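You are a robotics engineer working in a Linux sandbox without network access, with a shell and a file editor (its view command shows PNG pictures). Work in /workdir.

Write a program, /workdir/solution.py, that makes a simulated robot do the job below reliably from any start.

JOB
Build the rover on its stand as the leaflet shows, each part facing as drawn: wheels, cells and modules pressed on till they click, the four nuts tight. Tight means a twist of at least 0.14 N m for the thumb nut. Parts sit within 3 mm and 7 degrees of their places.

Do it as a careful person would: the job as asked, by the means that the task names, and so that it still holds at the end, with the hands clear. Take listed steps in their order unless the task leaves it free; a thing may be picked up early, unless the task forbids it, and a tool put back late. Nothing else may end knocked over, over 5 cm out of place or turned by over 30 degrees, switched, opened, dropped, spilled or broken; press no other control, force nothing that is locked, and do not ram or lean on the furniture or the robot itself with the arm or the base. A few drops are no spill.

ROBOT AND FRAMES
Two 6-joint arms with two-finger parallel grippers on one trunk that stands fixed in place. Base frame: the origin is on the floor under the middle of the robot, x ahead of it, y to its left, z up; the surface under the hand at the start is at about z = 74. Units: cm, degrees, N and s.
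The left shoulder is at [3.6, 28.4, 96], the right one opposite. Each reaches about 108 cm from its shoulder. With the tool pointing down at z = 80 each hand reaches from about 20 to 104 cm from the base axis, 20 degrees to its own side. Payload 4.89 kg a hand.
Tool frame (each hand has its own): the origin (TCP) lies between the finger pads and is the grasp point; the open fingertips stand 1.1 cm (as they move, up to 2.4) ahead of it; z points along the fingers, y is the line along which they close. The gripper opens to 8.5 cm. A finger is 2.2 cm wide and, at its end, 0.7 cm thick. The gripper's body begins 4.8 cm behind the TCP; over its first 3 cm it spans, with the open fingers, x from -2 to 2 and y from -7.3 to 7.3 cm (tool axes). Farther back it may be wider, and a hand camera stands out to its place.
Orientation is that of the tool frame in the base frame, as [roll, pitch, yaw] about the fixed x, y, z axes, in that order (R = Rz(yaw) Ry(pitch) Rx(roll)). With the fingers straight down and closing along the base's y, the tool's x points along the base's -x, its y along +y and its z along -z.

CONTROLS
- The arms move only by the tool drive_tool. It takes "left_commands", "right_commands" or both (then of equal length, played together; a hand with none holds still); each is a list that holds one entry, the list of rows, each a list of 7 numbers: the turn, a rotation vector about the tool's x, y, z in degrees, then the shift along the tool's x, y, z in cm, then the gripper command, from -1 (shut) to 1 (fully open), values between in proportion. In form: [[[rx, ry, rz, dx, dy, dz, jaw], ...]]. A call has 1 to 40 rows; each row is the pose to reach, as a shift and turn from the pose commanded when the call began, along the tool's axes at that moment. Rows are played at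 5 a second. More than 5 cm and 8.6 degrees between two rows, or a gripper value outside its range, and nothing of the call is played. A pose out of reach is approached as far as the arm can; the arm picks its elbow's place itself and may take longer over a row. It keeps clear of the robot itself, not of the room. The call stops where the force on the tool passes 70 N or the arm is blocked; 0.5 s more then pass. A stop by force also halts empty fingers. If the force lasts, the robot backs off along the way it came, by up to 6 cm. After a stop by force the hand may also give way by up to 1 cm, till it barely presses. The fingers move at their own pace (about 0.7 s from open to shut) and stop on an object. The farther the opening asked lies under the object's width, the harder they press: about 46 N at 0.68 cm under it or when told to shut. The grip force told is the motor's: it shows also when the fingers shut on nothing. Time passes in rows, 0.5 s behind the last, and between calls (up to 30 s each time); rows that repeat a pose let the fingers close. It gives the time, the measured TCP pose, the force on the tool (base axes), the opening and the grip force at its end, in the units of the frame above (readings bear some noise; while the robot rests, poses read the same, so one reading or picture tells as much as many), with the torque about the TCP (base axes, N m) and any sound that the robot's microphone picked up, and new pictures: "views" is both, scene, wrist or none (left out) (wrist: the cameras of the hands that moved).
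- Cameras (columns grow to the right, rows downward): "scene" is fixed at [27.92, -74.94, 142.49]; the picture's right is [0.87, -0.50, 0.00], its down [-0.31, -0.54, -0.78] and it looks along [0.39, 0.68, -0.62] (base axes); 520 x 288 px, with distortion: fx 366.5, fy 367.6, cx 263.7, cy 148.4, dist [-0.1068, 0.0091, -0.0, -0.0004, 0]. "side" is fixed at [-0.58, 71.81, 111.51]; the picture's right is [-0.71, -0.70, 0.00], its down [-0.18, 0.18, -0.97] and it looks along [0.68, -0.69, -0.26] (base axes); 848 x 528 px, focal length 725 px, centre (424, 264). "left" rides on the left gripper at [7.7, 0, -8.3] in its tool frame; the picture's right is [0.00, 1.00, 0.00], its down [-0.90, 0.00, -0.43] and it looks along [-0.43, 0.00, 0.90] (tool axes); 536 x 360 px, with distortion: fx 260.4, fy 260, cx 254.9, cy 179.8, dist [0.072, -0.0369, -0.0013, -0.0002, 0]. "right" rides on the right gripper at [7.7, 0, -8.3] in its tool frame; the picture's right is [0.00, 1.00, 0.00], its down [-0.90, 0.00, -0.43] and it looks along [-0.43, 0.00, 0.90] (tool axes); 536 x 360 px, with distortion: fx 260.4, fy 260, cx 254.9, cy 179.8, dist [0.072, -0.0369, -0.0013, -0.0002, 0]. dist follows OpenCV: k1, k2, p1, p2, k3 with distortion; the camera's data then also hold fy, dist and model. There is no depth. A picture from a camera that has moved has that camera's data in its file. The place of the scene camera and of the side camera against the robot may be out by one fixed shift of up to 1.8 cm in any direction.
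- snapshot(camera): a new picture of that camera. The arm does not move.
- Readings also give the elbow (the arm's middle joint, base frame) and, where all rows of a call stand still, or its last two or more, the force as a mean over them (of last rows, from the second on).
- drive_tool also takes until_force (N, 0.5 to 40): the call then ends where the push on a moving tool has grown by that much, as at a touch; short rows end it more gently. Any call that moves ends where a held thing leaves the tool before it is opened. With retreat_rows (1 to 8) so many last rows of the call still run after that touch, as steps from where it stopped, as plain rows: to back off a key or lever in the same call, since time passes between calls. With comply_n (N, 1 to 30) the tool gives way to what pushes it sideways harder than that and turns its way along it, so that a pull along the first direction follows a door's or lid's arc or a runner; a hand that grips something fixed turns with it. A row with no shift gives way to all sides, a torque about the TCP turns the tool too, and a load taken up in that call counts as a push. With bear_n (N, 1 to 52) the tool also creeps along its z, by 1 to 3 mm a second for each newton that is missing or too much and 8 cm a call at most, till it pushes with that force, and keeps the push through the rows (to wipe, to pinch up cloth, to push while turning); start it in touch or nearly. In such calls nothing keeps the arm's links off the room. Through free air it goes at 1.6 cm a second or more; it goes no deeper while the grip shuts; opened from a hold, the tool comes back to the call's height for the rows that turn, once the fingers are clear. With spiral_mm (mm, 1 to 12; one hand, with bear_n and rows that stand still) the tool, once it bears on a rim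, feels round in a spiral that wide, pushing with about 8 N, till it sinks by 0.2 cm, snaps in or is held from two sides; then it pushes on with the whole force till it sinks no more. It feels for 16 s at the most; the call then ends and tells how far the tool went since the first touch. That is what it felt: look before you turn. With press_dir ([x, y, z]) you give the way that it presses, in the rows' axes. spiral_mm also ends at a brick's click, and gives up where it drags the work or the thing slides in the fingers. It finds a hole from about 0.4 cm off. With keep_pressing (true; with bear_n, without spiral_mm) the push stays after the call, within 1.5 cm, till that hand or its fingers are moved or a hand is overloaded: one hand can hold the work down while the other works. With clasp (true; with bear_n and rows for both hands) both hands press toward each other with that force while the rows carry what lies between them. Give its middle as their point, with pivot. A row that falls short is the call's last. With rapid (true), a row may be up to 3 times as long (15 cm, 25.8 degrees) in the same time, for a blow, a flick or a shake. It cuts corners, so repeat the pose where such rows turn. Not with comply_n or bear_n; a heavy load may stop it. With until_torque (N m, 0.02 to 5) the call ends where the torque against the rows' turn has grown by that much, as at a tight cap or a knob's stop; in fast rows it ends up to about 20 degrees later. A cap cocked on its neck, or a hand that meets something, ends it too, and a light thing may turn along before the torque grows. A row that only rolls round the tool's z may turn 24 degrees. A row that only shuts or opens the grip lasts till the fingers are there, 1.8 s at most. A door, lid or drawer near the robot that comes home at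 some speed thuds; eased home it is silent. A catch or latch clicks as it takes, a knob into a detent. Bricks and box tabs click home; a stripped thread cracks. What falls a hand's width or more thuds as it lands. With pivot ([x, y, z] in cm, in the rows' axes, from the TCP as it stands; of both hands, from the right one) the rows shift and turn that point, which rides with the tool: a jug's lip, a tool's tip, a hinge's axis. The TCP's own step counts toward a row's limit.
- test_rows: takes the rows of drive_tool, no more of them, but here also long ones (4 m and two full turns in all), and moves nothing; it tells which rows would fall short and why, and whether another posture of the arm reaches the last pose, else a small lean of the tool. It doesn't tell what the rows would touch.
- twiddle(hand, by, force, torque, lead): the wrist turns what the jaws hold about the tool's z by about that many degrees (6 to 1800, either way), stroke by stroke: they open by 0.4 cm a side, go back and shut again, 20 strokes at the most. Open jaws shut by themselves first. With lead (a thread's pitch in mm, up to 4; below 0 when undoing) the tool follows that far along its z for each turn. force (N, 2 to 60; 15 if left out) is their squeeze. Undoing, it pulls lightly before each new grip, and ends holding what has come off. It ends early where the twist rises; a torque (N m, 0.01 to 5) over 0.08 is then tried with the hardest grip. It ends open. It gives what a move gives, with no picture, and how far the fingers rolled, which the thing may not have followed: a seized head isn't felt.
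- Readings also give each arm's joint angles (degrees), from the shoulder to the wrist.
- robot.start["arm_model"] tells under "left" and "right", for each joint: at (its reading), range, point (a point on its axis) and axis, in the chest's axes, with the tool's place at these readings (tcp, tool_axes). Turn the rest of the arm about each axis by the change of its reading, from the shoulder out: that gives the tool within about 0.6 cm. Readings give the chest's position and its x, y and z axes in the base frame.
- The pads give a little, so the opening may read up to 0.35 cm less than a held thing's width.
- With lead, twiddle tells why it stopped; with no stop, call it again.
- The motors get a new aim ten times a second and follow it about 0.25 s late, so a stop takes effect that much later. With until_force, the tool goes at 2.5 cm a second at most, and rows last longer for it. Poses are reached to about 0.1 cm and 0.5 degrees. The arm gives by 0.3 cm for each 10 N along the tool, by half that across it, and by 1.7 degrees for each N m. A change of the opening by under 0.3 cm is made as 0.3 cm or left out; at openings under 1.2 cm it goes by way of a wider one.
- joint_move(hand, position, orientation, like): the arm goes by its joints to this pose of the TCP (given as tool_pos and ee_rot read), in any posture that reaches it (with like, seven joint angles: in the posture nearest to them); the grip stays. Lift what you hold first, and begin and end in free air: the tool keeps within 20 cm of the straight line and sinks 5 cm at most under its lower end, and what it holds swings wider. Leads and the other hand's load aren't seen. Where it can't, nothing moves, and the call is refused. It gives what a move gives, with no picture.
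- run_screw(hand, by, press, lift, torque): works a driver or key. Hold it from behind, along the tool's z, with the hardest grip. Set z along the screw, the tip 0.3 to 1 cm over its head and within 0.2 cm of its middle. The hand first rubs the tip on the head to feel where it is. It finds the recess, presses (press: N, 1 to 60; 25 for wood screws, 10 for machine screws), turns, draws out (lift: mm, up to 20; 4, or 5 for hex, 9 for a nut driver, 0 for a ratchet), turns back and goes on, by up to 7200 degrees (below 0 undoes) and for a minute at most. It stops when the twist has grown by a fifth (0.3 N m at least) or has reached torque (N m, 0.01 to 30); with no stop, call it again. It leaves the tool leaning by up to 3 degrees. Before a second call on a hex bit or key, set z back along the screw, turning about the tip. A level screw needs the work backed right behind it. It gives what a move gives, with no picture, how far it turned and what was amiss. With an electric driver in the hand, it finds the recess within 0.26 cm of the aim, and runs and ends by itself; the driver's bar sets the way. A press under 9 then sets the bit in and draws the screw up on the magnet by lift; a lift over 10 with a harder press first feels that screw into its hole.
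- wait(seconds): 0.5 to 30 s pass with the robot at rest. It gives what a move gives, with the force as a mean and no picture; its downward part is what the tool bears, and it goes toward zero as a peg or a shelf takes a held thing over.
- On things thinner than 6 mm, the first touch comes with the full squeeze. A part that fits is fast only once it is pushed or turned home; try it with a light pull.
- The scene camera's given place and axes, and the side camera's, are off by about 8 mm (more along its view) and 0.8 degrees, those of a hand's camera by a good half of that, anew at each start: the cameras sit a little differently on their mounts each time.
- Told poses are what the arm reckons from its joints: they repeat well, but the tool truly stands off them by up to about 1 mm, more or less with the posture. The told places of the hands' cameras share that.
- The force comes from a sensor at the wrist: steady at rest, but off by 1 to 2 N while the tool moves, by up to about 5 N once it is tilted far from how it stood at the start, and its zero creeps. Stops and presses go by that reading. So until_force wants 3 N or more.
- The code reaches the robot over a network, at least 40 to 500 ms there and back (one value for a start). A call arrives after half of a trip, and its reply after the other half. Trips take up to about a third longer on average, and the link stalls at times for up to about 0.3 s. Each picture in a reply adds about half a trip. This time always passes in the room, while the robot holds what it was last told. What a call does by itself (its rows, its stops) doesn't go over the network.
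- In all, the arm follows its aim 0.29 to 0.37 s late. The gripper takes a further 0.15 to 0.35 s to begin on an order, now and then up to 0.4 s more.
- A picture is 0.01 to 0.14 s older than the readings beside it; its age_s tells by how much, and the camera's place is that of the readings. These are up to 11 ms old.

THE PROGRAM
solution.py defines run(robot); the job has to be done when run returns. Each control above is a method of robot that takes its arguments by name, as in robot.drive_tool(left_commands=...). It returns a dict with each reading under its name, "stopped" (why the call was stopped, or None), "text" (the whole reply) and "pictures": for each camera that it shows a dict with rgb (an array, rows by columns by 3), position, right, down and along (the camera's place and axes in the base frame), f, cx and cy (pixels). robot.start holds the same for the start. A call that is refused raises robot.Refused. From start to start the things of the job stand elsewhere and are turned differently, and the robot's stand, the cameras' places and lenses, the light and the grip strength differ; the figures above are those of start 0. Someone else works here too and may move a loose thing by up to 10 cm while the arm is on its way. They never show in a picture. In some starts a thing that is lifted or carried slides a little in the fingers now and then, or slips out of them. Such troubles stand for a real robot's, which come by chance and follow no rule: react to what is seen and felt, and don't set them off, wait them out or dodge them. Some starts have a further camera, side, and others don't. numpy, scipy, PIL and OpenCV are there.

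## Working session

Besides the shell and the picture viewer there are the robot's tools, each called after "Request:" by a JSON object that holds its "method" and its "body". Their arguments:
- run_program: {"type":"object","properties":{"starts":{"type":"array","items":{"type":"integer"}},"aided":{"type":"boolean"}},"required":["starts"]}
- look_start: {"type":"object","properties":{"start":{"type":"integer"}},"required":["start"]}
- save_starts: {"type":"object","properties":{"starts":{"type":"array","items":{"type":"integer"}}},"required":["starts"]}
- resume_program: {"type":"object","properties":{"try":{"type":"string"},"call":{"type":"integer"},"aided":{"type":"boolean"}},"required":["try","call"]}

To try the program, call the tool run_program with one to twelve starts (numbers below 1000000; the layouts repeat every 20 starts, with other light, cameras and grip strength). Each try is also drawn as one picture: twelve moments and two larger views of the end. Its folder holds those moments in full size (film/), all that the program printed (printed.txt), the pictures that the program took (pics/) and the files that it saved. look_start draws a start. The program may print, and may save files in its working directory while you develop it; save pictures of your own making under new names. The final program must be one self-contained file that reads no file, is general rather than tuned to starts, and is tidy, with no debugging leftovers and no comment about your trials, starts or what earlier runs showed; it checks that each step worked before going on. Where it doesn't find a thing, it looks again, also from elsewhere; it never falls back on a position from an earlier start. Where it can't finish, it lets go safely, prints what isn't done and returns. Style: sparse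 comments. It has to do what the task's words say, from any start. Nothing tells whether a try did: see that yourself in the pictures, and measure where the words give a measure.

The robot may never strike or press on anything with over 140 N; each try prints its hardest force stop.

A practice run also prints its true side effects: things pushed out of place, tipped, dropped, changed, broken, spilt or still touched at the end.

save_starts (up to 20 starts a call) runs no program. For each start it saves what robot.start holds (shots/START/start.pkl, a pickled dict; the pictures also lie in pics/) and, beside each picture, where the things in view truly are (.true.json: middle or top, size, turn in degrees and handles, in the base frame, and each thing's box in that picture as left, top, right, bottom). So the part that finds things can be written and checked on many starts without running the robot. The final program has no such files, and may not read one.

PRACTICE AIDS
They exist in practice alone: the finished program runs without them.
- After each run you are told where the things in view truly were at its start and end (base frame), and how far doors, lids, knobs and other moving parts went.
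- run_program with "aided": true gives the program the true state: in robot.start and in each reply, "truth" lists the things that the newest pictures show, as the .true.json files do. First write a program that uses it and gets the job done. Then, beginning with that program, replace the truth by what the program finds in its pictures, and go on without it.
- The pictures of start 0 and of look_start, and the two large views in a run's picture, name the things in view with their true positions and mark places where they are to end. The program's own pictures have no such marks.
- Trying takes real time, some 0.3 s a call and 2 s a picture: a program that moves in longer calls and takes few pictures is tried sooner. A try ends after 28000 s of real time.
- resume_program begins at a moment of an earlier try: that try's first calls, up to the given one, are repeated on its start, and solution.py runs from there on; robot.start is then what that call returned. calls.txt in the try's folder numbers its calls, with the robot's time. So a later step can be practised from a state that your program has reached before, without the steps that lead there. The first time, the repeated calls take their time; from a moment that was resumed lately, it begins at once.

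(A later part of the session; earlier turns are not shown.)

```bash
cd /workdir && cat src/d_vision.py src/e_search.py
```

```text
# ---------------------------------------------------------------- vision

LUMA_WEIGHT = np.eye(3) - 0.5 / 3


def table_colour(image):
    small = cv2.resize(image, None, fx=0.25, fy=0.25, interpolation=cv2.INTER_AREA).reshape(-1, 3)
    red, green = np.log((small[:, 0] + 4) / (small[:, 2] + 4)), np.log((small[:, 1] + 4) ** 2 / (small[:, 0] + 4) / (small[:, 2] + 4))
    likely = (small[:, 1] > 55) & (green > 0.12) & (green < 0.6) & (np.abs(red) < 0.4)
    return np.median(small[likely], axis=0) if likely.sum() > 200 else np.array([150.0, 175.0, 150.0])


class View:
    """One hand picture, undistorted and scaled so that the table is (1, 1, 1)."""

    def __init__(self, picture, mount, tool, opening):
        self.mount, self.tool, self.opening = mount, tool, opening
        right, along = unit(np.asarray(picture['right'], float)), unit(np.asarray(picture['along'], float))
        down = unit(np.cross(along, right))
        self.told = frame(np.c_[np.cross(down, along), down, along], picture['position'])
        self.f, self.middle = picture['f'], np.array([picture['cx'], picture['cy']])
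        lens = np.array([[self.f, 0, picture['cx']], [0, picture.get('fy', self.f), picture['cy']], [0, 0, 1]])
        ideal = lens.copy()
        ideal[1, 1] = self.f
        rgb = np.asarray(picture['rgb'], np.float32)
        self.size = np.array(rgb.shape[1::-1])
        maps = cv2.initUndistortRectifyMap(lens, np.asarray(picture.get('dist', np.zeros(5)), float), None, ideal,
                                           tuple(self.size), cv2.CV_32FC1)
        valid = (maps[0] >= 0) & (maps[0] <= self.size[0] - 1), (maps[1] >= 0) & (maps[1] <= self.size[1] - 1)
        spans = np.nonzero(valid[0].mean(0) > 0.8)[0], np.nonzero(valid[1].mean(1) > 0.8)[0]
        self.low, self.high = np.array([span[[0, -1]] for span in spans]).T
        rgb = np.clip(cv2.remap(rgb, *maps, cv2.INTER_CUBIC, borderMode=cv2.BORDER_REPLICATE), 0, 255)
        self.table = table_colour(rgb)
        self.image = rgb / self.table.astype(np.float32)

    @property
    def pose(self):
        return self.told @ self.mount

    def project(self, points):
        local = apply(inverse(self.pose), points)
        return local[..., :2] / np.maximum(local[..., 2:], 0.5) * self.f + self.middle

    def rays(self, pixels):
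        flat = (np.asarray(pixels, float) - self.middle) / self.f
        return unit(np.c_[flat, np.ones(len(flat))] @ self.pose[:3, :3].T)

    def contains(self, pixels, border=0):
        return np.all((pixels >= self.low + border) & (pixels <= self.high - border), axis=-1)

    def hand(self):
        return finger_shape(self.opening).at(self.tool)


def shaded(material, normal):
    return PALETTE[material] * (0.56 + 0.44 * np.maximum(normal[:, 2:], -0.2))


class Edges:
    """The visible edges of a shape in one view, with the picture's evidence across each."""
    STEP = 0.5

    def __init__(self, view, shape, pose, scenery, reach):
        placed, eye = shape.at(pose), view.pose[:3, 3]
        step = 4.0 * np.linalg.norm(pose[:3, 3] - eye) / view.f
        rows = np.vstack([shape.creases(step), placed.outlines(eye, step)])
        index, local = rows[:, 0].astype(int), rows[:, 1:4]
        points = placed.points(index, local)
        pixels = view.project(points)
        tangent = view.project(points + 0.01 * np.einsum('nij,nj->ni', placed.axes[index], rows[:, 4:])) - pixels
        normal = unit(tangent[:, ::-1] * (1, -1))
        keep = view.contains(pixels, 4) & (np.linalg.norm(tangent, axis=1) > 0.01 / step) & (placed.distance(points) > -0.004)
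        index, local, points, pixels, normal = (a[keep] for a in (index, local, points, pixels, normal))

        world = Shape.union([placed, view.hand(), *scenery])
        probes = np.vstack([pixels + side * normal for side in (-0.3, 0.3, -1.3, 1.3)])
        depth, hit, facing = world.cast(eye, view.rays(probes))
        material = np.where(hit >= 0, world.material[hit], 0)
        facing[hit < 0] = 0.75 * Z
        colour = shaded(material, facing).reshape(4, -1, 3)
        depth, hit, facing, material = depth.reshape(4, -1), hit.reshape(4, -1), facing.reshape(4, -1, 3), material.reshape(4, -1)
        depth = depth - np.linalg.norm(points - eye, axis=1)
        depth[(hit == index) & placed.round[index] & (np.abs(local[:, 2]) < 0.999)] = 0
        own = (hit >= 0) & (hit < len(placed))
        keep = (depth[:2].min(0) > -0.25) & (own[:2] & (np.abs(depth[:2]) < 0.25)).any(0)
        keep &= ~((depth < -0.5) & ~own).any(0)
        keep &= (material[0] != material[1]) | (np.einsum('ni,ni->n', facing[0], facing[1]) < 0.7)
        contrast = (colour[1] + colour[3] - colour[0] - colour[2]) / 2 @ LUMA_WEIGHT
        keep &= np.linalg.norm(contrast, axis=1) > 0.05
        self.view, self.index, self.local, self.normal = view, index[keep], local[keep], normal[keep]
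        self.points, self.pixels = shape.points(self.index, self.local), pixels[keep]
        self.offsets = np.arange(-reach, reach + 0.01, self.STEP)
        self.peaks, self.places = self.evidence(unit(contrast[keep]) @ LUMA_WEIGHT)

    def evidence(self, expected):
        """Strength and place of each step in the expected sense along the normals."""
        if not len(expected):
            return np.zeros((2, 0, len(self.offsets)))
        line = np.arange(-3, len(self.offsets) + 3) * self.STEP + self.offsets[0]
        grid = self.pixels[:, None] + line[None, :, None] * self.normal[:, None]
        tangent = self.normal[:, None, ::-1] * (1, -1)
        profile = sum(cv2.remap(self.view.image, (grid + t * tangent).astype(np.float32), None, cv2.INTER_LINEAR,
                                borderMode=cv2.BORDER_REPLICATE) for t in (-1.2, 0, 1.2)) / 3
        profile = np.einsum('nsc,nc->ns', profile, expected)
        slope = (profile[:, 4:] - profile[:, :-4] + profile[:, 3:-1] - profile[:, 1:-3]) / 3
        before, here, after = slope[:, :-2], slope[:, 1:-1], slope[:, 2:]
        peaks = np.where((here > before) & (here >= after) & (here > 0.008), here, 0)
        fine = 0.5 * (before - after) / np.minimum(before - 2 * here + after, -1e-9)
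        return peaks, self.offsets + self.STEP * np.clip(fine, -0.5, 0.5)

    def match(self, points, sigma):
        """Residual in pixels, weight, and gradient by each point's place."""
        pose = self.view.pose
        pixels = self.view.project(points)
        miss = self.places - np.einsum('ni,ni->n', pixels - self.pixels, self.normal)[:, None]
        best = np.arange(len(miss)), (np.sqrt(self.peaks) * np.exp(-0.5 * (miss / (1.5 * sigma)) ** 2)).argmax(1)
        residual, strength = miss[best], self.peaks[best]
        weight = strength ** 2 / (strength ** 2 + 0.035 ** 2) / (1 + (residual / sigma) ** 2) ** 2
        slant = np.einsum('ni,ni->n', self.normal, (pixels - self.view.middle) / self.view.f)
        depth = (points - pose[:3, 3]) @ pose[:3, 2]
        return residual, weight, (np.c_[self.normal, -slant] * (self.view.f / depth)[:, None]) @ pose[:3, :3].T


ROUGH = ((14, 7.0), (9, 4.0), (6, 2.5))
FINE = ((4, 1.5), (2.5, 0.8), (2, 0.5))


def stiffness(degrees, cm, axes=np.eye(3)):
    """The weight of a belief that a pose is right within these spreads along the axes."""
    turn = np.kron(np.eye(2), axes)
    return turn @ np.diag(np.r_[np.radians(np.ones(3) * degrees), np.ones(3) * cm] ** -2.0) @ turn.T


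def fit(shape, pose, views, scenery, belief, passes=FINE, calibrate=False, expected=None, sizing=0.0):
    """Moves a shape onto the pictures' edges; returns its pose and the share of its edges that were found.

    belief ties the pose to the expected one. With calibrate, the camera's mount is corrected as well.
    sizing is the share by which the shape's size may be off, so that size doesn't pass for distance.
    """
    expected = pose if expected is None else expected
    size = 12 + 3 * len(views)
    prior = np.zeros((size, size))
    for k, view in enumerate(views):
        sight = sizing * (pose - view.pose)[:3, 3]
        prior[12 + 3 * k:15 + 3 * k, 12 + 3 * k:15 + 3 * k] = inverse(0.03 ** 2 * np.eye(3) + np.outer(sight, sight))
    prior[:6, :6] = belief
    prior[6:12, 6:12] = stiffness(0.7, (0.5, 0.5, 0.9)) if calibrate else stiffness(1e-4, 1e-5)
    drift, found = np.zeros((len(views), 3)), [np.zeros(1)]
    for reach, sigma in passes:
        edges = [Edges(view, shape, pose, scenery, reach) for view in views]
        for _ in range(3):
            state = np.r_[twist_between(expected, pose), twist_between(np.eye(4), views[0].mount) * calibrate, drift.ravel()]
            normal, pull, found = prior.copy(), -prior @ state, [np.zeros(1)]
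            for k, seen in enumerate(edges):
                if not len(seen.points):
                    continue
                points, told = apply(pose, seen.points), seen.view.told[:3, :3]
                residual, weight, gradient = seen.match(points + drift[k], sigma)
                slope = np.zeros((len(points), size))
                slope[:, :6] = np.c_[np.cross(points - pose[:3, 3], gradient), gradient]
                slope[:, 6:12] = -np.c_[np.cross(points - seen.view.pose[:3, 3], gradient) @ told, gradient @ told]
                slope[:, 12 + 3 * k:15 + 3 * k] = gradient
                normal += slope.T @ (slope * weight[:, None]) / sigma ** 2
                pull += slope.T @ (weight * residual) / sigma ** 2
                found.append(weight)
            step = np.linalg.solve(normal, pull)
            pose, drift = twisted(pose, step[:6]), drift + step[12:].reshape(-1, 3)
            if calibrate:
                views[0].mount[:] = twisted(views[0].mount, step[6:12])
    return pose, float(np.concatenate(found).mean())


# ---------------------------------------------------------------- finding parts

TINT = np.array([[1 / 3, 1 / 3, 1 / 3], [1, -1, 0], [0, -1, 1]])
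TINT_LOW, TINT_STEP, TINT_BINS = np.array([-2.0, -1.1, -1.5]), np.array([0.1, 0.02, 0.025]), (28, 120, 104)
SURE = 3.0


def tint(colours):
    """Brightness, redness and blueness on a log scale."""
    return np.log(colours + 0.1) @ TINT.T


def likelihoods():
    """For every colour bin, how much likelier each material is than just anything (log)."""
    grid = (np.indices(TINT_BINS).reshape(3, -1).T + 0.5) * TINT_STEP + TINT_LOW
    table = np.zeros((len(grid), len(MATERIALS)), np.float32)
    for m, name in enumerate(MATERIALS):
        for cluster in np.array(LOOKS[name][1:]) / 100:
            root = np.zeros((3, 3))
            root[np.tril_indices(3)] = cluster[4:]
            square = (np.linalg.solve(root, (grid - cluster[1:4]).T) ** 2).sum(0)
            table[:, m] += cluster[0] * 0.075 / np.prod(np.diag(root)) * (1 + square / 5) ** -4
    return np.log(table + 0.03)


def colour_bins(view):
    bins = np.clip(((tint(view.image) - TINT_LOW) / TINT_STEP).astype(int), 0, np.array(TINT_BINS) - 1)
    return np.ravel_multi_index(np.moveaxis(bins, -1, 0), TINT_BINS).astype(np.int32)


class Backdrop:
    """What a view should show without the loose parts, and how well that explains each pixel."""

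    def __init__(self, view, things, leaflet, rim):
        self.view, self.eye, self.code = view, view.pose[:3, 3], colour_bins(view)
        height, width = self.code.shape
        pixels = np.indices((height // 2, width // 2)).reshape(2, -1).T[:, ::-1] * 2 + 0.5
        self.rays = view.rays(pixels)
        self.depth = (TABLE - self.eye[2]) / np.minimum(self.rays[:, 2], -0.01)
        spots = (self.eye + self.rays * self.depth[:, None])[:, :2]
        self.label = np.where(np.all((spots > rim[0]) & (spots < rim[1]), axis=1), 0, -1)
        self.paint(leaflet, -1)
        self.paint(view.hand(), -1)
        self.paint(things)
        self.explain()

    def paint(self, shape, label=None):
        depth, hit, _ = shape.cast(self.eye, self.rays)
        front = depth < self.depth
        self.depth[front], self.label[front] = depth[front], shape.material[hit[front]] if label is None else label

    def explain(self):
        height, width = self.code.shape
        label = np.pad(self.label.reshape(height // 2, width // 2).repeat(2, 0).repeat(2, 1), 2, 'edge')
        self.base = np.full(self.code.shape, -np.inf, np.float32)
        for row, column in ((0, 2), (4, 2), (2, 0), (2, 4)):
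            near = label[row:row + height, column:column + width]
            self.base = np.maximum(self.base, np.where(near < 0, np.inf, LIKELIHOOD[self.code, near]))

    def gain(self, points, material):
        """How much better the material explains the picture at each point, and whether that point is seen."""
        pixels = self.view.project(points)
        inside = self.view.contains(pixels, 1)
        column, row = np.moveaxis((pixels * inside[..., None] + 0.5).astype(int), -1, 0)
        base = self.base[row, column]
        depth = self.depth[row // 2 * (self.code.shape[1] // 2) + column // 2]
        seen = inside & (base < np.inf) & (np.linalg.norm(points - self.eye, axis=-1) < depth + 0.6)
        return np.clip(LIKELIHOOD[self.code[row, column], material] - base, -SURE, SURE) * seen, seen

    def seeds(self, kind):
        """Places where unexplained patches of the kind's colours lie, with their areas."""
        marked = (LIKELIHOOD[:, kind.keys].max(1) > LIKELIHOOD_BEST - 1)[self.code] & (LIKELIHOOD_BEST[self.code] > self.base + 2)
        marked = cv2.morphologyEx(marked.astype(np.uint8), cv2.MORPH_OPEN, np.ones((2, 2)))
        _, _, stats, middles = cv2.connectedComponentsWithStats(cv2.morphologyEx(marked, cv2.MORPH_CLOSE, np.ones((3, 3))))
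        for area, (column, row) in zip(stats[1:, 4], middles[1:]):
            cell = int(row) // 2 * (self.code.shape[1] // 2) + int(column) // 2
            ray = self.rays[cell]
            depth = self.depth[cell] + kind.key_height / min(ray[2], -0.3)
            if area * (depth / self.view.f) ** 2 > kind.least_patch and depth < 60:
                yield self.eye + depth * ray, area


def sphere(count):
    z, around = spaced(count, 1), 2.39996 * np.arange(count)
    return np.c_[np.sqrt(1 - z * z) * np.cos(around), np.sqrt(1 - z * z) * np.sin(around), z]


BEARINGS = sphere(160)


@functools.cache
def sprites(kind):
    """For each bearing: sample points on what is seen of the part, their materials, and the area seen."""
    grid = np.stack(np.meshgrid(spaced(36, 1), spaced(36, 1), [0]), -1).reshape(-1, 3) * kind.radius
    rows = []
    for bearing in BEARINGS:
        eye = kind.middle + 300 * bearing
        rays = unit(apply(swing(Z, bearing) @ spin(Z, 27), grid) + kind.middle - eye)
        depth, hit, _ = kind.shape.cast(eye, rays)
        hits = np.nonzero(hit >= 0)[0]
        chosen = hits[np.linspace(0, len(hits) - 1, 110).astype(int)]
        rows.append((eye + rays[chosen] * depth[chosen, None], kind.shape.material[hit[chosen]], len(hits) * (kind.radius / 18) ** 2))
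    return [np.array(column) for column in zip(*rows)]


def likeness(kind, poses, backdrops):
    """For each pose: the evidence that the part lies so, and the area of it that the views could see."""
    points, materials, areas = sprites(kind)
    turn, place = poses[:, :3, :3], poses[:, :3, 3]
    evidence, area = np.zeros((2, len(poses)))
    for backdrop in backdrops:
        bearing = (np.einsum('ni,nij->nj', backdrop.eye - place - turn @ kind.middle, turn) @ BEARINGS.T).argmax(1)
        gain, seen = backdrop.gain(points[bearing] @ turn.transpose(0, 2, 1) + place[:, None], materials[bearing])
        evidence += gain.mean(1) * areas[bearing]
        area += seen.mean(1) * areas[bearing]
    return evidence, area


@functools.cache
def resting(kind):
    """The corners of the part's hull, and the unlike ways in which it can lie on a table."""
    hull = ConvexHull(kind.skin)
    ups, weight = [], kind.middle
    faces = np.unique(np.round(hull.equations, 3), axis=0)
    for face in faces[np.argsort(-faces[:, :3] @ weight - faces[:, 3])]:
        support = kind.skin[kind.skin @ face[:3] + face[3] > -0.03]
        flat = apply(swing(face[:3], Z), support - weight)[:, :2]
        if ConvexHull(flat, qhull_options='QJ').equations[:, 2].max() < 0.12:
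            if all(angle(apply(same, face[:3]), -up) > 9 for up in ups for same in kind.same):
                ups.append(-face[:3])
    corners = kind.skin[np.unique((kind.skin @ sphere(300).T).argmax(0))]
    return np.vstack([corners, kind.skin[::len(kind.skin) // 40]]), [swing(up, Z) for up in ups]


class Ground:
    """Heights of what loose parts may lie on."""
    CELL = 0.25

    def __init__(self, stand, shapes):
        self.corner, self.maps = stand[:2, 3] - 30, []
        cells = np.c_[np.indices((240, 240)).reshape(2, -1).T * self.CELL + self.corner, np.full(240 ** 2, TABLE)]
        eye = stand[:3, 3] + 3000 * Z
        rays = unit(cells - eye)
        for shape in shapes:
            self.maps.append(np.maximum(eye[2] + shape.cast(eye, rays)[0] * rays[:, 2], TABLE).reshape(240, 240))

    def height(self, points, layer):
        cell = np.clip(((points[..., :2] - self.corner) / self.CELL + 0.5).astype(int), 0, 239)
        return self.maps[layer][cell[..., 0], cell[..., 1]]

    def settle(self, kind, poses):
        """Lowers each pose till the part touches: the chassis if its middle is over that, else table or trays."""
        points = resting(kind)[0] @ poses[:, :3, :3].transpose(0, 2, 1) + poses[:, None, :3, 3]
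        aboard = self.height(poses[:, :3, :3] @ kind.middle + poses[:, :3, 3], 1) > TABLE + 2
        floor = np.where(aboard[:, None], self.height(points, 1), self.height(points, 0))
        poses[:, 2, 3] += (floor - points[..., 2]).max(1)
        return poses


def jostled(kind, poses, count, tilt, turn, cm, random):
    """Random neighbours of the poses, turned about the part's middle."""
    poses = poses[random.integers(len(poses), size=count)]
    spread = np.radians([tilt, tilt, turn]) * np.c_[np.tile(random.random((count, 1)) < 0.5, 2), np.ones(count)]
    middle = poses[:, :3, :3] @ kind.middle + poses[:, :3, 3] + random.normal(size=(count, 3)) * cm
    poses[:, :3, :3] = Rotation.from_rotvec(random.normal(size=(count, 3)) * spread).as_matrix() @ poses[:, :3, :3]
    poses[:, :3, 3] = middle - poses[:, :3, :3] @ kind.middle
    return poses


def search(kind, seed, backdrops, ground, known=()):
    """A few unlike poses near the seed in which the part explains the pictures, the best first."""
    random = np.random.default_rng(0)
    step = 0.25 + kind.radius / 7
    offsets = [np.array([x, y, 0]) * step for x in (-1, 0, 1) for y in (-1, 0, 1)]
    turned = [spin(Z, yaw) @ rest for rest in resting(kind)[1]
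              for yaw in range(0, 1 if kind.axis is not None and abs(apply(rest, kind.axis)[2]) > 0.99 else 360, 15)]
    poses = np.array(turned).repeat(len(offsets), 0)
    poses[:, :3, 3] = seed + np.tile(offsets, (len(turned), 1)) - poses[:, :3, :3] @ kind.key_middle
    poses = np.array([*ground.settle(kind, poses), *(pose for pose in known if gap(pose, shift(seed))[0] < 4)])
    evidence = likeness(kind, poses, backdrops)[0]
    results, least = [], max(0, 0.5 * evidence.max())
    while len(results) < 3 and evidence.max() > least:
        best = poses[evidence.argmax()][None]
        evidence[kind.turn_between(best[0], poses) < 35] = 0
        for scale in (1, 0.7, 0.5, 0.3):
            best = np.vstack([best, ground.settle(kind, jostled(kind, best, 80, 10 * scale, 10 * scale, 0.6 * step * scale, random))])
            scores = likeness(kind, best, backdrops)[0]
            best = best[np.argsort(-scores)[:5]]
        results.append((scores.max(), best[0]))
    return [pose for _, pose in sorted(results, key=lambda result: -result[0])]


def proof(kind, pose, backdrops):
    """Like likeness(), for one pose and pixel by pixel."""
    shape, middle, evidence, area = kind.shape.at(pose), apply(pose, kind.middle), 0.0, 1e-6
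    for backdrop in backdrops:
        rays = backdrop.rays[backdrop.rays @ (middle - backdrop.eye) > np.sqrt(abs(np.sum((middle - backdrop.eye) ** 2) - kind.radius ** 2))]
        depth, hit, _ = shape.cast(backdrop.eye, rays)
        depth, rays, hit = depth[hit >= 0], rays[hit >= 0], hit[hit >= 0]
        gain, seen = backdrop.gain(backdrop.eye + rays * depth[:, None], shape.material[hit])
        patch = (2 * depth / backdrop.view.f) ** 2 * (rays @ backdrop.view.pose[:3, 2]) ** 3
        evidence, area = evidence + gain @ patch, area + seen @ patch
    return evidence, area


LIKELIHOOD = likelihoods()
LIKELIHOOD_BEST = LIKELIHOOD.max(1)
```

```bash
cd /workdir && cat src/f_world.py src/g_arm.py
```

```text
# ---------------------------------------------------------------- the bench as the robot knows it

class Part:
    def __init__(self, kind, pose):
        self.kind, self.pose = kind, pose
        self.views, self.stays_free = {}, False

    @property
    def shape(self):
        return self.kind.shape.at(self.pose)

    @property
    def skin(self):
        return apply(self.pose, self.kind.skin)

    @property
    def middle(self):
        return apply(self.pose, self.kind.middle)


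class Place(Part):
    """Where a part is to be put: it goes in by the depth, and is made fast by a click or a thread, or not at all."""

    def __init__(self, kind, pose, depth=0.0, fastening=None, host=None, cost=0.0):
        super().__init__(kind, pose)
        self.depth, self.fastening, self.host, self.cost = depth, fastening, host, cost
        self.out = pose[:3, 1] if depth and kind.name == 'wheel' else Z
        self.most_tilt = 3 if fastening == 'thread' else 20 if fastening and kind.name in SLOTS else 63
        self.least_gap = -0.15 if depth and kind.name == 'cell' else 0.08
        self.catch = {'wheel': 0.5, 'cell': 0.9}.get(kind.name, depth + 0.25) if fastening == 'click' else -np.inf

    def nearest(self, pose):
        """Of the poses that look alike in this place, the one nearest to the given one."""
        return min((self.pose @ same for same in self.kind.same), key=lambda own: gap(own, pose)[1])

    def misfit(self, pose):
        """By how many cm and degrees a part in this pose is off."""
        kind = self.kind
        if kind.axis is None:
            return gap(self.nearest(pose), pose)
        return gap(self.pose, pose)[0], angle(self.nearest(pose)[:3, :3] @ kind.axis, pose[:3, :3] @ kind.axis)

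    def blockers(self, bench, but=None):
        """The loose parts that lie where this one has to pass."""
        swept = Shape.union([self.shape.at(shift(self.out * rise)) for rise in np.linspace(0, self.depth + 1, 4)])
        return [part for part in bench.loose if part is not but and np.linalg.norm(part.middle - self.middle) < 20
                and swept.distance(part.skin[::3]).min() < 0.35]


class Step:
    """One part of the leaflet."""

    def __init__(self, name, depth, fastening, host, pose):
        self.kind, self.depth, self.fastening, self.host, self.pose = KINDS[name], depth, fastening, KINDS[host], pose

    def seat(self, bench):
        host = next(part for part in bench.built if part.kind is self.host)
        return Place(self.kind, host.pose @ self.pose, self.depth, self.fastening, host)


STAGES = [[Step(*step, pose) for pose in poses] for *step, poses in STEPS]
ORDER = [step for stage in STAGES for step in stage]


def table_votes(views, points):
    """For each point: in how many views it has the table's colour, and in how many it is seen."""
    votes, seen = np.zeros((2, *points.shape[:-1]))
    for view in views:
        height, width = view.image.shape[:2]
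        cells = np.indices((height // 8 + 1, width // 8 + 1))
        hidden = view.hand().cast(view.pose[:3, 3], view.rays(cells.reshape(2, -1).T[:, ::-1] * 8 + 4))[1] >= 0
        hidden = cv2.dilate(hidden.reshape(cells.shape[1:]).astype(np.uint8), np.ones((3, 3))) > 0
        pixels = view.project(points)
        inside = view.contains(pixels, 2)
        column, row = np.moveaxis((pixels * inside[..., None] + 0.5).astype(int), -1, 0)
        inside &= ~hidden[row // 8, column // 8]
        votes += inside & (LIKELIHOOD[colour_bins(view), 0] > 0)[row, column]
        seen += inside
    return votes, seen


def find_rim(views):
    """Opposite corners of the table top."""
    cells = np.stack(np.meshgrid(np.arange(10.0, 130), np.arange(-100.0, 100), [TABLE], indexing='ij'), -1)[:, :, 0]
    votes, seen = table_votes(views, cells)
    top = cv2.morphologyEx((votes > 0.4 * seen).astype(np.uint8), cv2.MORPH_OPEN, np.ones((5, 5)))
    _, labels, stats, _ = cv2.connectedComponentsWithStats(cv2.morphologyEx(top, cv2.MORPH_CLOSE, np.ones((5, 5))))
    spots = cells[labels == 1 + stats[1:, 4].argmax(), :2]
    return np.percentile(spots, 0.3, axis=0), np.percentile(spots, 99.7, axis=0)


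def find_leaflet(views, stand):
    """The leaflet's pose: where the table shows just outside its border but not inside."""
    def border(inset):
        sides = [(0, s * (21.1 - inset), z) for s in (-1, 1) for z in np.arange(1.5, 9)]
        return apply(LEAN, [(0, y, inset) for y in np.linspace(-19, 19, 20)] + sides)

    grid = itertools.product(np.arange(10, 32), np.arange(-18, 19, 1.5), np.arange(-15, 16, 3))
    poses = np.array([stand @ shift(x, y, 0) @ spin(Z, yaw) for x, y, yaw in grid])
    probes = np.einsum('nij,skj->nski', poses[:, :3, :3], np.stack([border(-1.2), border(1.2)])) + poses[:, None, None, :3, 3]
    votes, seen = table_votes(views, probes)
    best = poses[(votes.sum(2) / (seen.sum(2) + 1) @ (1, -1)).argmax()]
    return fit(LEAFLET, best, views, [CHASSIS.at(stand)], stiffness((0.01, 0.01, 9), (3, 3, 0.01)), ROUGH)[0]


def bore_shows(wheel, view):
    """Whether the wheel's face that is turned to the camera has the dark bore in its middle."""
    side, around = np.sign((view.pose - wheel)[:3, 3] @ wheel[:3, 1]), np.pi * spaced(12, 1)
    circle = np.c_[np.cos(around), 0 * around, np.sin(around)]
    middles = np.array([(x, 1.13 * side, z) for x, z in itertools.product(0.24 * spaced(9, 1), repeat=2)])
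    probes = apply(wheel, middles[:, None] + np.vstack([0.08 * circle, 0.42 * circle]))
    light = cv2.remap(view.image[..., :2].sum(2), view.project(probes).astype(np.float32), None, cv2.INTER_LINEAR)
    log('bore', side, (np.percentile(light[:, 12:], 20, axis=1) / light[:, :12].mean(1)).max())
    return np.any(np.percentile(light[:, 12:], 20, axis=1) > 1.35 * light[:, :12].mean(1))


def nearest(backdrops, point):
    """The four closest views that show the point."""
    showing = [backdrop for backdrop in backdrops if backdrop.gain(point[None], 0)[1][0]]
    return sorted(showing, key=lambda backdrop: np.linalg.norm(backdrop.eye - point))[:4]


class Bench:
    """The stand, the parts built in and the loose ones."""

    def __init__(self, stand, views):
        self.stand, self.built, self.loose, self.failed = stand, [Part(KINDS['chassis'], stand)], [], []
        self.rim, self.leaflet = find_rim(views), EASEL.at(find_leaflet(views, stand))
        self.leaflet_skin, self.ground = self.leaflet.skin(1.0), self.survey_ground()

    def fixtures(self, without=None):
        return Shape.union([TRAYS.at(self.stand), *(part.shape for part in self.built if part is not without)])

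    def survey_ground(self):
        return Ground(self.stand, [TRAYS.at(self.stand), self.fixtures()])

    def scenery(self, without=None):
        return [self.fixtures(without), self.leaflet, *(part.shape for part in self.loose if part is not without)]

    def outlook(self, kind):
        """The bench without loose parts, with the rover as it will be when the last part of this kind is due."""
        later = copy.copy(self)
        later.built, later.loose = self.built[:1], []
        for step in ORDER[:max(i for i, step in enumerate(ORDER) if step.kind is kind)]:
            later.built.append(step.seat(later))
        return later

    def wanted(self, kind):
        return kind.count - sum(part.kind is kind for part in self.built + self.loose)

    def missing(self):
        return sum(self.wanted(kind) for kind in KINDS.values())

    def sharpen(self, part, views, passes=ROUGH[2:] + FINE):
        """Refines a loose part's pose on the edges in the views; returns the share of edges found."""
        pose, support = fit(part.kind.shape, part.pose, views, self.scenery(part), stiffness(5, (0.3, 0.3, 0.15)), passes, sizing=0.01)
        part.pose = part.kind.squared(pose)
        return support

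    def level(self, part, views):
        """Refines the pose once more, square on the table if the part lies nearly so."""
        kind, pose, belief = part.kind, part.pose, stiffness(5, 0.2)
        up = pose[2, :3]
        if kind.axis is None:
            square = np.sign(up) * (np.abs(up) == np.abs(up).max())
        else:
            along = kind.axis * (up @ kind.axis)
            square = along if abs(up @ kind.axis) > 0.7 else up - along
        laid = moved(swing(pose[:3, :3] @ square, Z) @ pose, pose[:3, 3])
        in_slot = kind.name in SLOTS and up[2] > 0.9 and abs(pose[2, 3] - TABLE - HOLDER_TOP) < 0.25
        laid = shift(0, 0, TABLE + HOLDER_TOP - laid[2, 3] if in_slot else TABLE - apply(laid, kind.skin)[:, 2].min()) @ laid
        free, support = fit(kind.shape, pose, views, self.scenery(part), belief, sizing=0.01)
        part.pose = free
        if angle(up, square) < 6:
            on_table = abs((laid - pose)[2, 3]) < 0.25
            laid = laid if on_table else moved(laid, pose[:3, 3])
            belief = stiffness((0.1, 0.1, 5), (0.2, 0.2, 0.03 if on_table else 0.2))
            laid, level_support = fit(kind.shape, laid, views, self.scenery(part), belief, sizing=0.01)
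            part.pose = laid if level_support > 0.85 * support else free
        return support

    def realign(self, host, views, others):
        """Corrects the rover's pose, which has some play on the stand, by what the views show of the host."""
        shown = self.built if host is self.built[0] else [host]
        shape = Shape.union([part.shape for part in shown]).at(inverse(host.pose))
        scenery = [TRAYS.at(self.stand), *others, *(part.shape for part in self.built + self.loose if part not in shown)]
        pose, support = fit(shape, host.pose, views, scenery, stiffness((0.03, 0.03, 0.5), (0.1, 0.1, 0.01)), ROUGH[2:] + FINE, sizing=0.005)
        move = pose @ inverse(host.pose)
        log('realign', dtw(host.pose, pose), round(support, 2))
        for part in self.built:
            part.pose = move @ part.pose
        return move

    def decide(self, kind, poses, backdrops):
        """The part in the best of the poses and their look-alikes, or None if none is borne out."""
        near = nearest(backdrops, apply(poses[0], kind.middle))
        options = []
        for pose in poses + [poses[0] @ twin for twin in kind.twins] if near else ():
            part = Part(kind, pose)
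            support = self.sharpen(part, [backdrop.view for backdrop in near])
            evidence, area = proof(kind, part.pose, near)
            # A nut's collar hardly shows, but the height of its rim tells which way up it lies.
            sunk = abs((self.ground.settle(kind, part.pose[None].copy())[0] - part.pose)[2, 3]) * (kind.name == 'nut')
            options.append((evidence * (0.4 + support) * (1 - min(sunk, 0.35)), evidence / area, support, part))
        if options:
            _, quality, support, part = max(options, key=lambda option: option[0])
            part.rate = (quality, support, sorted([o[0] for o in options if kind.turn_between(part.pose, o[3].pose) > 30] + [0])[-1] / _)
            if quality > 0.5 and support > 0.25:
                return part
        return None

    def backdrops(self, views):
        fixtures = self.fixtures()
        return [Backdrop(view, fixtures, self.leaflet, self.rim) for view in views]

    def shows(self, part, views):
        """Whether the views bear out that the part lies so."""
        evidence, area = likeness(part.kind, part.pose[None], self.backdrops(views))
        return evidence[0] > 0.5 * area[0]

    def update(self, views, hints=()):
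        """Checks the loose parts that the views show, and takes in those that lie somewhere new; hints are likely parts."""
        backdrops = self.backdrops(views)

        def rate(kind, pose):
            evidence, area = (value[0] for value in likeness(kind, pose[None], backdrops))
            return evidence / max(area, 1e-6), area / sprites(kind)[2].mean(), evidence

        def admit(part):
            self.loose.append(part)
            for backdrop in backdrops:
                if backdrop.view.contains(backdrop.view.project(part.middle), -25 * part.kind.radius):
                    backdrop.paint(part.shape)
                    backdrop.explain()

        known, self.loose = sorted(self.loose, key=lambda part: -part.kind.radius), []
        for part in known:
            quality, glimpses, _ = rate(part.kind, part.pose)
            if glimpses < 0.5 or quality > 0.7:
                admit(part)
        for _ in range(2):
            found = [(kind, poses) for kind in KINDS.values() if self.wanted(kind) > 0
                     for poses in self.candidates(kind, backdrops, [part.pose for part in hints if part.kind is kind])]
            while found:
                found = [(rate(kind, poses[0]), kind, poses) for kind, poses in found if self.wanted(kind) > 0]
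                found = sorted(((evidence / (glimpses + 1), kind, poses) for (quality, glimpses, evidence), kind, poses in found
                                if quality > 0.5 and glimpses > 0.6), key=lambda entry: entry[0])
                found = [entry[1:] for entry in found]
                part = self.decide(*found.pop(), backdrops) if found else None
                if part:
                    admit(part)

    def candidates(self, kind, backdrops, known):
        seeds = sorted((seed for backdrop in backdrops for seed in backdrop.seeds(kind)), key=lambda seed: -seed[1])
        tried = []
        for seed, _ in seeds:
            if len(tried) < 14 and all(np.linalg.norm(seed - other) > 1.2 + kind.radius / 4 for other in tried):
                tried.append(seed)
                poses = search(kind, seed, nearest(backdrops, seed), self.ground, known)
                if poses:
                    yield poses


# ---------------------------------------------------------------- arms

DOWN = frame(np.diag([-1.0, 1.0, -1.0]))
CAMERA = frame(np.c_[Y, unit(np.array([-0.9, 0, -0.43])), unit(np.array([-0.43, 0, 0.9]))], (7.7, 0, -8.3))
WIDE = 8.5
SETTLING = inverse(stiffness(0.2, 0.05))


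class Setback(Exception):
    """A step did not go as planned."""


def wrap(degrees):
    return (degrees + 180) % 360 - 180


def lean_and_heading(pose):
    lean = swing(-Z, pose[:3, 2])
    level = lean[:3, :3].T @ pose[:3, 1]
    return Rotation.from_matrix(lean[:3, :3]).as_rotvec(), np.degrees(np.arctan2(-level[0], level[1]))


def camera_aimed(target, distance, heading, tilt):
    """The tool pose whose camera looks at the target, tilted from straight down toward the heading."""
    tool = spin(Z, heading) @ spin(Y, 25.5 - tilt) @ DOWN
    camera = tool @ CAMERA
    return moved(tool, np.asarray(target) - distance * camera[:3, 2] - camera[:3, 3])


class Hand:
    """One arm: its reach, its moves and its camera."""

    def __init__(self, robot, name):
        self.robot, self.name, self.reply = robot, name, robot.start
        self.side = 1 if name == 'left' else -1
        self.mount, self.stand = np.eye(4), None
        self.park = moved(DOWN, (42, 58 * self.side, 108))
        self.aim, self.doubt, self.jaw = self.pose, SETTLING.copy(), min(WIDE, self.opening)
        self.tare, self.clicked = np.zeros(3), False
        model = robot.start['arm_model'][name]
        chest = frame(np.array(robot.start['chest axes']).T, robot.start['chest position'])
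        points, axes = apply(chest, model['point']), np.array(model['axis']) @ chest[:3, :3].T
        self.base, tool = points[0], self.pose
        self.wrist = (tool[:3, 3] - points[5]) @ tool[:3, 2]
        wrist = tool[:3, 3] - self.wrist * tool[:3, 2]
        self.offset = (wrist - self.base) @ axes[1]
        self.knuckle = np.linalg.norm(np.cross(wrist - points[4], axes[1]))
        self.links = [np.linalg.norm(np.cross(points[b] - points[a], axes[1])) for a, b in ((1, 3), (3, 4))]
        self.roll_sense, self.roll_zero = np.sign(axes[6] @ tool[:3, 2]), 0.0
        self.roll_zero = model['at'][6] - self.posture(tool)[1]

    def read(self, what):
        return np.array(self.reply[f'{self.name}_{what}'], float)

    @property
    def pose(self):
        return frame(Rotation.from_euler('xyz', self.read('ee_rot'), degrees=True).as_matrix(), self.read('tool_pos'))

    @property
    def opening(self):
        return float(self.read('opening'))

    @property
    def force(self):
        return self.read('force') - self.tare

    def posture(self, tool):
        """For one tool pose or many: slack in the reach, the last joint's angle, and points along the wrist and forearm."""
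        wrist = tool[..., :3, 3] - self.wrist * tool[..., :3, 2]
        flat = (wrist - self.base)[..., :2]
        distance = np.maximum(np.linalg.norm(flat, axis=-1), abs(self.offset) + 0.1)
        heading = np.arctan2(flat[..., 1], flat[..., 0]) - np.arcsin(self.offset / distance)
        across = np.stack([-np.sin(heading), np.cos(heading), 0 * heading], -1)
        ahead = unit(np.cross(tool[..., :3, 2], across))
        knuckle = wrist - self.knuckle * ahead
        chord = knuckle - self.offset * across - self.base
        length, (upper, fore) = np.linalg.norm(chord, axis=-1, keepdims=True), self.links
        along = (length ** 2 + upper ** 2 - fore ** 2) / (2 * length)
        elbow = self.base + unit(chord) * along + np.cross(unit(chord), across) * np.sqrt(np.maximum(upper ** 2 - along ** 2, 0))
        roll = np.degrees(np.arctan2((ahead * -tool[..., :3, 1]).sum(-1), (ahead * tool[..., :3, 0]).sum(-1)))
        links = np.concatenate([np.linspace(wrist, knuckle - 2 * ahead, 3), np.linspace(knuckle, self.base + chord, 3),
                                np.linspace(self.base + chord, elbow, 5)])
        slack = np.minimum(upper + fore - 1.0 - length[..., 0], distance - 24)
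        return slack, wrap(self.roll_zero + self.roll_sense * roll), links

    def reaches(self, tool):
        slack, roll, _ = self.posture(tool)
        return (slack > 0) & (np.abs(roll) < 166)

    def line(self, start, end, step=4.5):
        """Poses from start to end, turning the way round that the last joint allows."""
        (lean, heading), (last_lean, last_heading) = lean_and_heading(start), lean_and_heading(end)
        turn = wrap(last_heading - heading)
        for turn in (turn, turn - 360 * np.sign(turn)):
            swept = np.hypot(turn, np.degrees(np.linalg.norm(last_lean - lean)))
            count = int(np.ceil(max(gap(start, end)[0] / step, swept / min(7.5, 4 * step), 1)))
            poses = [frame(Rotation.from_rotvec(lean + t * (last_lean - lean)).as_matrix(), start[:3, 3] + t * (end - start)[:3, 3])
                     @ spin(Z, heading + t * turn) @ DOWN for t in np.arange(1, count + 1) / count]
            if np.abs(np.diff(self.posture(np.array([start] + poses))[1])).max() < 90:
                break
        return poses

    def call(self, control, **arguments):
        try:
            self.reply = getattr(self.robot, control)(**arguments)
        except self.robot.Refused as refusal:
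            raise Setback(f'a call was refused: {refusal}') from None
        self.clicked |= bool(re.search('heard:.*(snap|click)', self.reply['text']))
        return self.reply['stopped']

    def play(self, poses, jaw=None, **options):
        """Drives through the poses; returns whether a touch ended that, as until_force asks."""
        if jaw is not None:
            self.jaw = jaw
        command = float(np.clip(self.jaw / WIDE * 2 - 1, -1, 1))
        while poses:
            rows = []
            for pose in poses[:40]:
                twist = twist_between(np.eye(4), inverse(self.aim) @ pose)
                if rows and np.linalg.norm(twist[:3]) > 2.7:
                    break
                rows.append([*np.degrees(twist[:3]).tolist(), *twist[3:].tolist(), command])
            stopped = self.call('drive_tool', **{f'{self.name}_commands': [rows]}, **options)
            played, poses = poses[:len(rows)], poses[len(rows):]
            if 'as was asked' not in stopped if stopped else 'out of reach' in self.reply['text']:
                self.forget_aim()
                raise Setback(f'the {self.name} hand {(stopped or "falls short").split(";")[0]}')
            if stopped:
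                passed = [twisted(a, t * twist_between(a, b)) for a, b in zip([self.aim] + played, played) for t in np.linspace(0, 1, 9)]
                played = [min(passed, key=lambda pose: np.dot(gap(pose, self.pose), (1, 0.1)))]
                self.doubt += SETTLING
            lever = np.eye(6)
            lever[3:, :3] = np.cross((played[-1] - self.aim)[:3, 3], np.eye(3))
            self.aim, self.doubt = played[-1], lever @ self.doubt @ lever.T + SETTLING / 200
            if stopped:
                return True
        return False

    def forget_aim(self):
        self.aim, self.doubt = self.pose, 4 * SETTLING

    def follow(self, poses, **options):
        """Plays poses through free air. Rows count from the commanded pose, which isn't told: the readings correct its estimate."""
        touched = self.play(poses + poses[-1:], **options)
        if not touched:
            distance, turn = gap(self.aim, self.pose)
            if distance > 0.5 or turn > 2:
                self.doubt += inverse(stiffness(turn + 0.1, distance + 0.1))
            gain = self.doubt @ inverse(self.doubt + SETTLING)
            self.aim, self.doubt = twisted(self.aim, gain @ twist_between(self.aim, self.pose)), self.doubt - gain @ self.doubt
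        return touched

    def go(self, *waypoints, step=4.5, **options):
        legs = zip((self.aim, *waypoints), waypoints)
        return self.follow([pose for start, end in legs for pose in self.line(start, end, step)], **options)

    def push(self, end, step=0.15, **options):
        """A slow move that may touch."""
        return self.play(self.line(self.aim, end, step) + [end] * 2, **options)

    def grip(self, jaw):
        self.play([self.aim] * 4, jaw)
        return self.opening

    def ease(self, out):
        """Takes the push off."""
        self.push(shift(out * ((self.pose - self.aim)[:3, 3] @ out)) @ self.aim, step=0.4)

    def look(self):
        picture = self.robot.snapshot(camera=self.name)['pictures'][self.name]
        return View(picture, self.mount, self.pose, self.opening)
```

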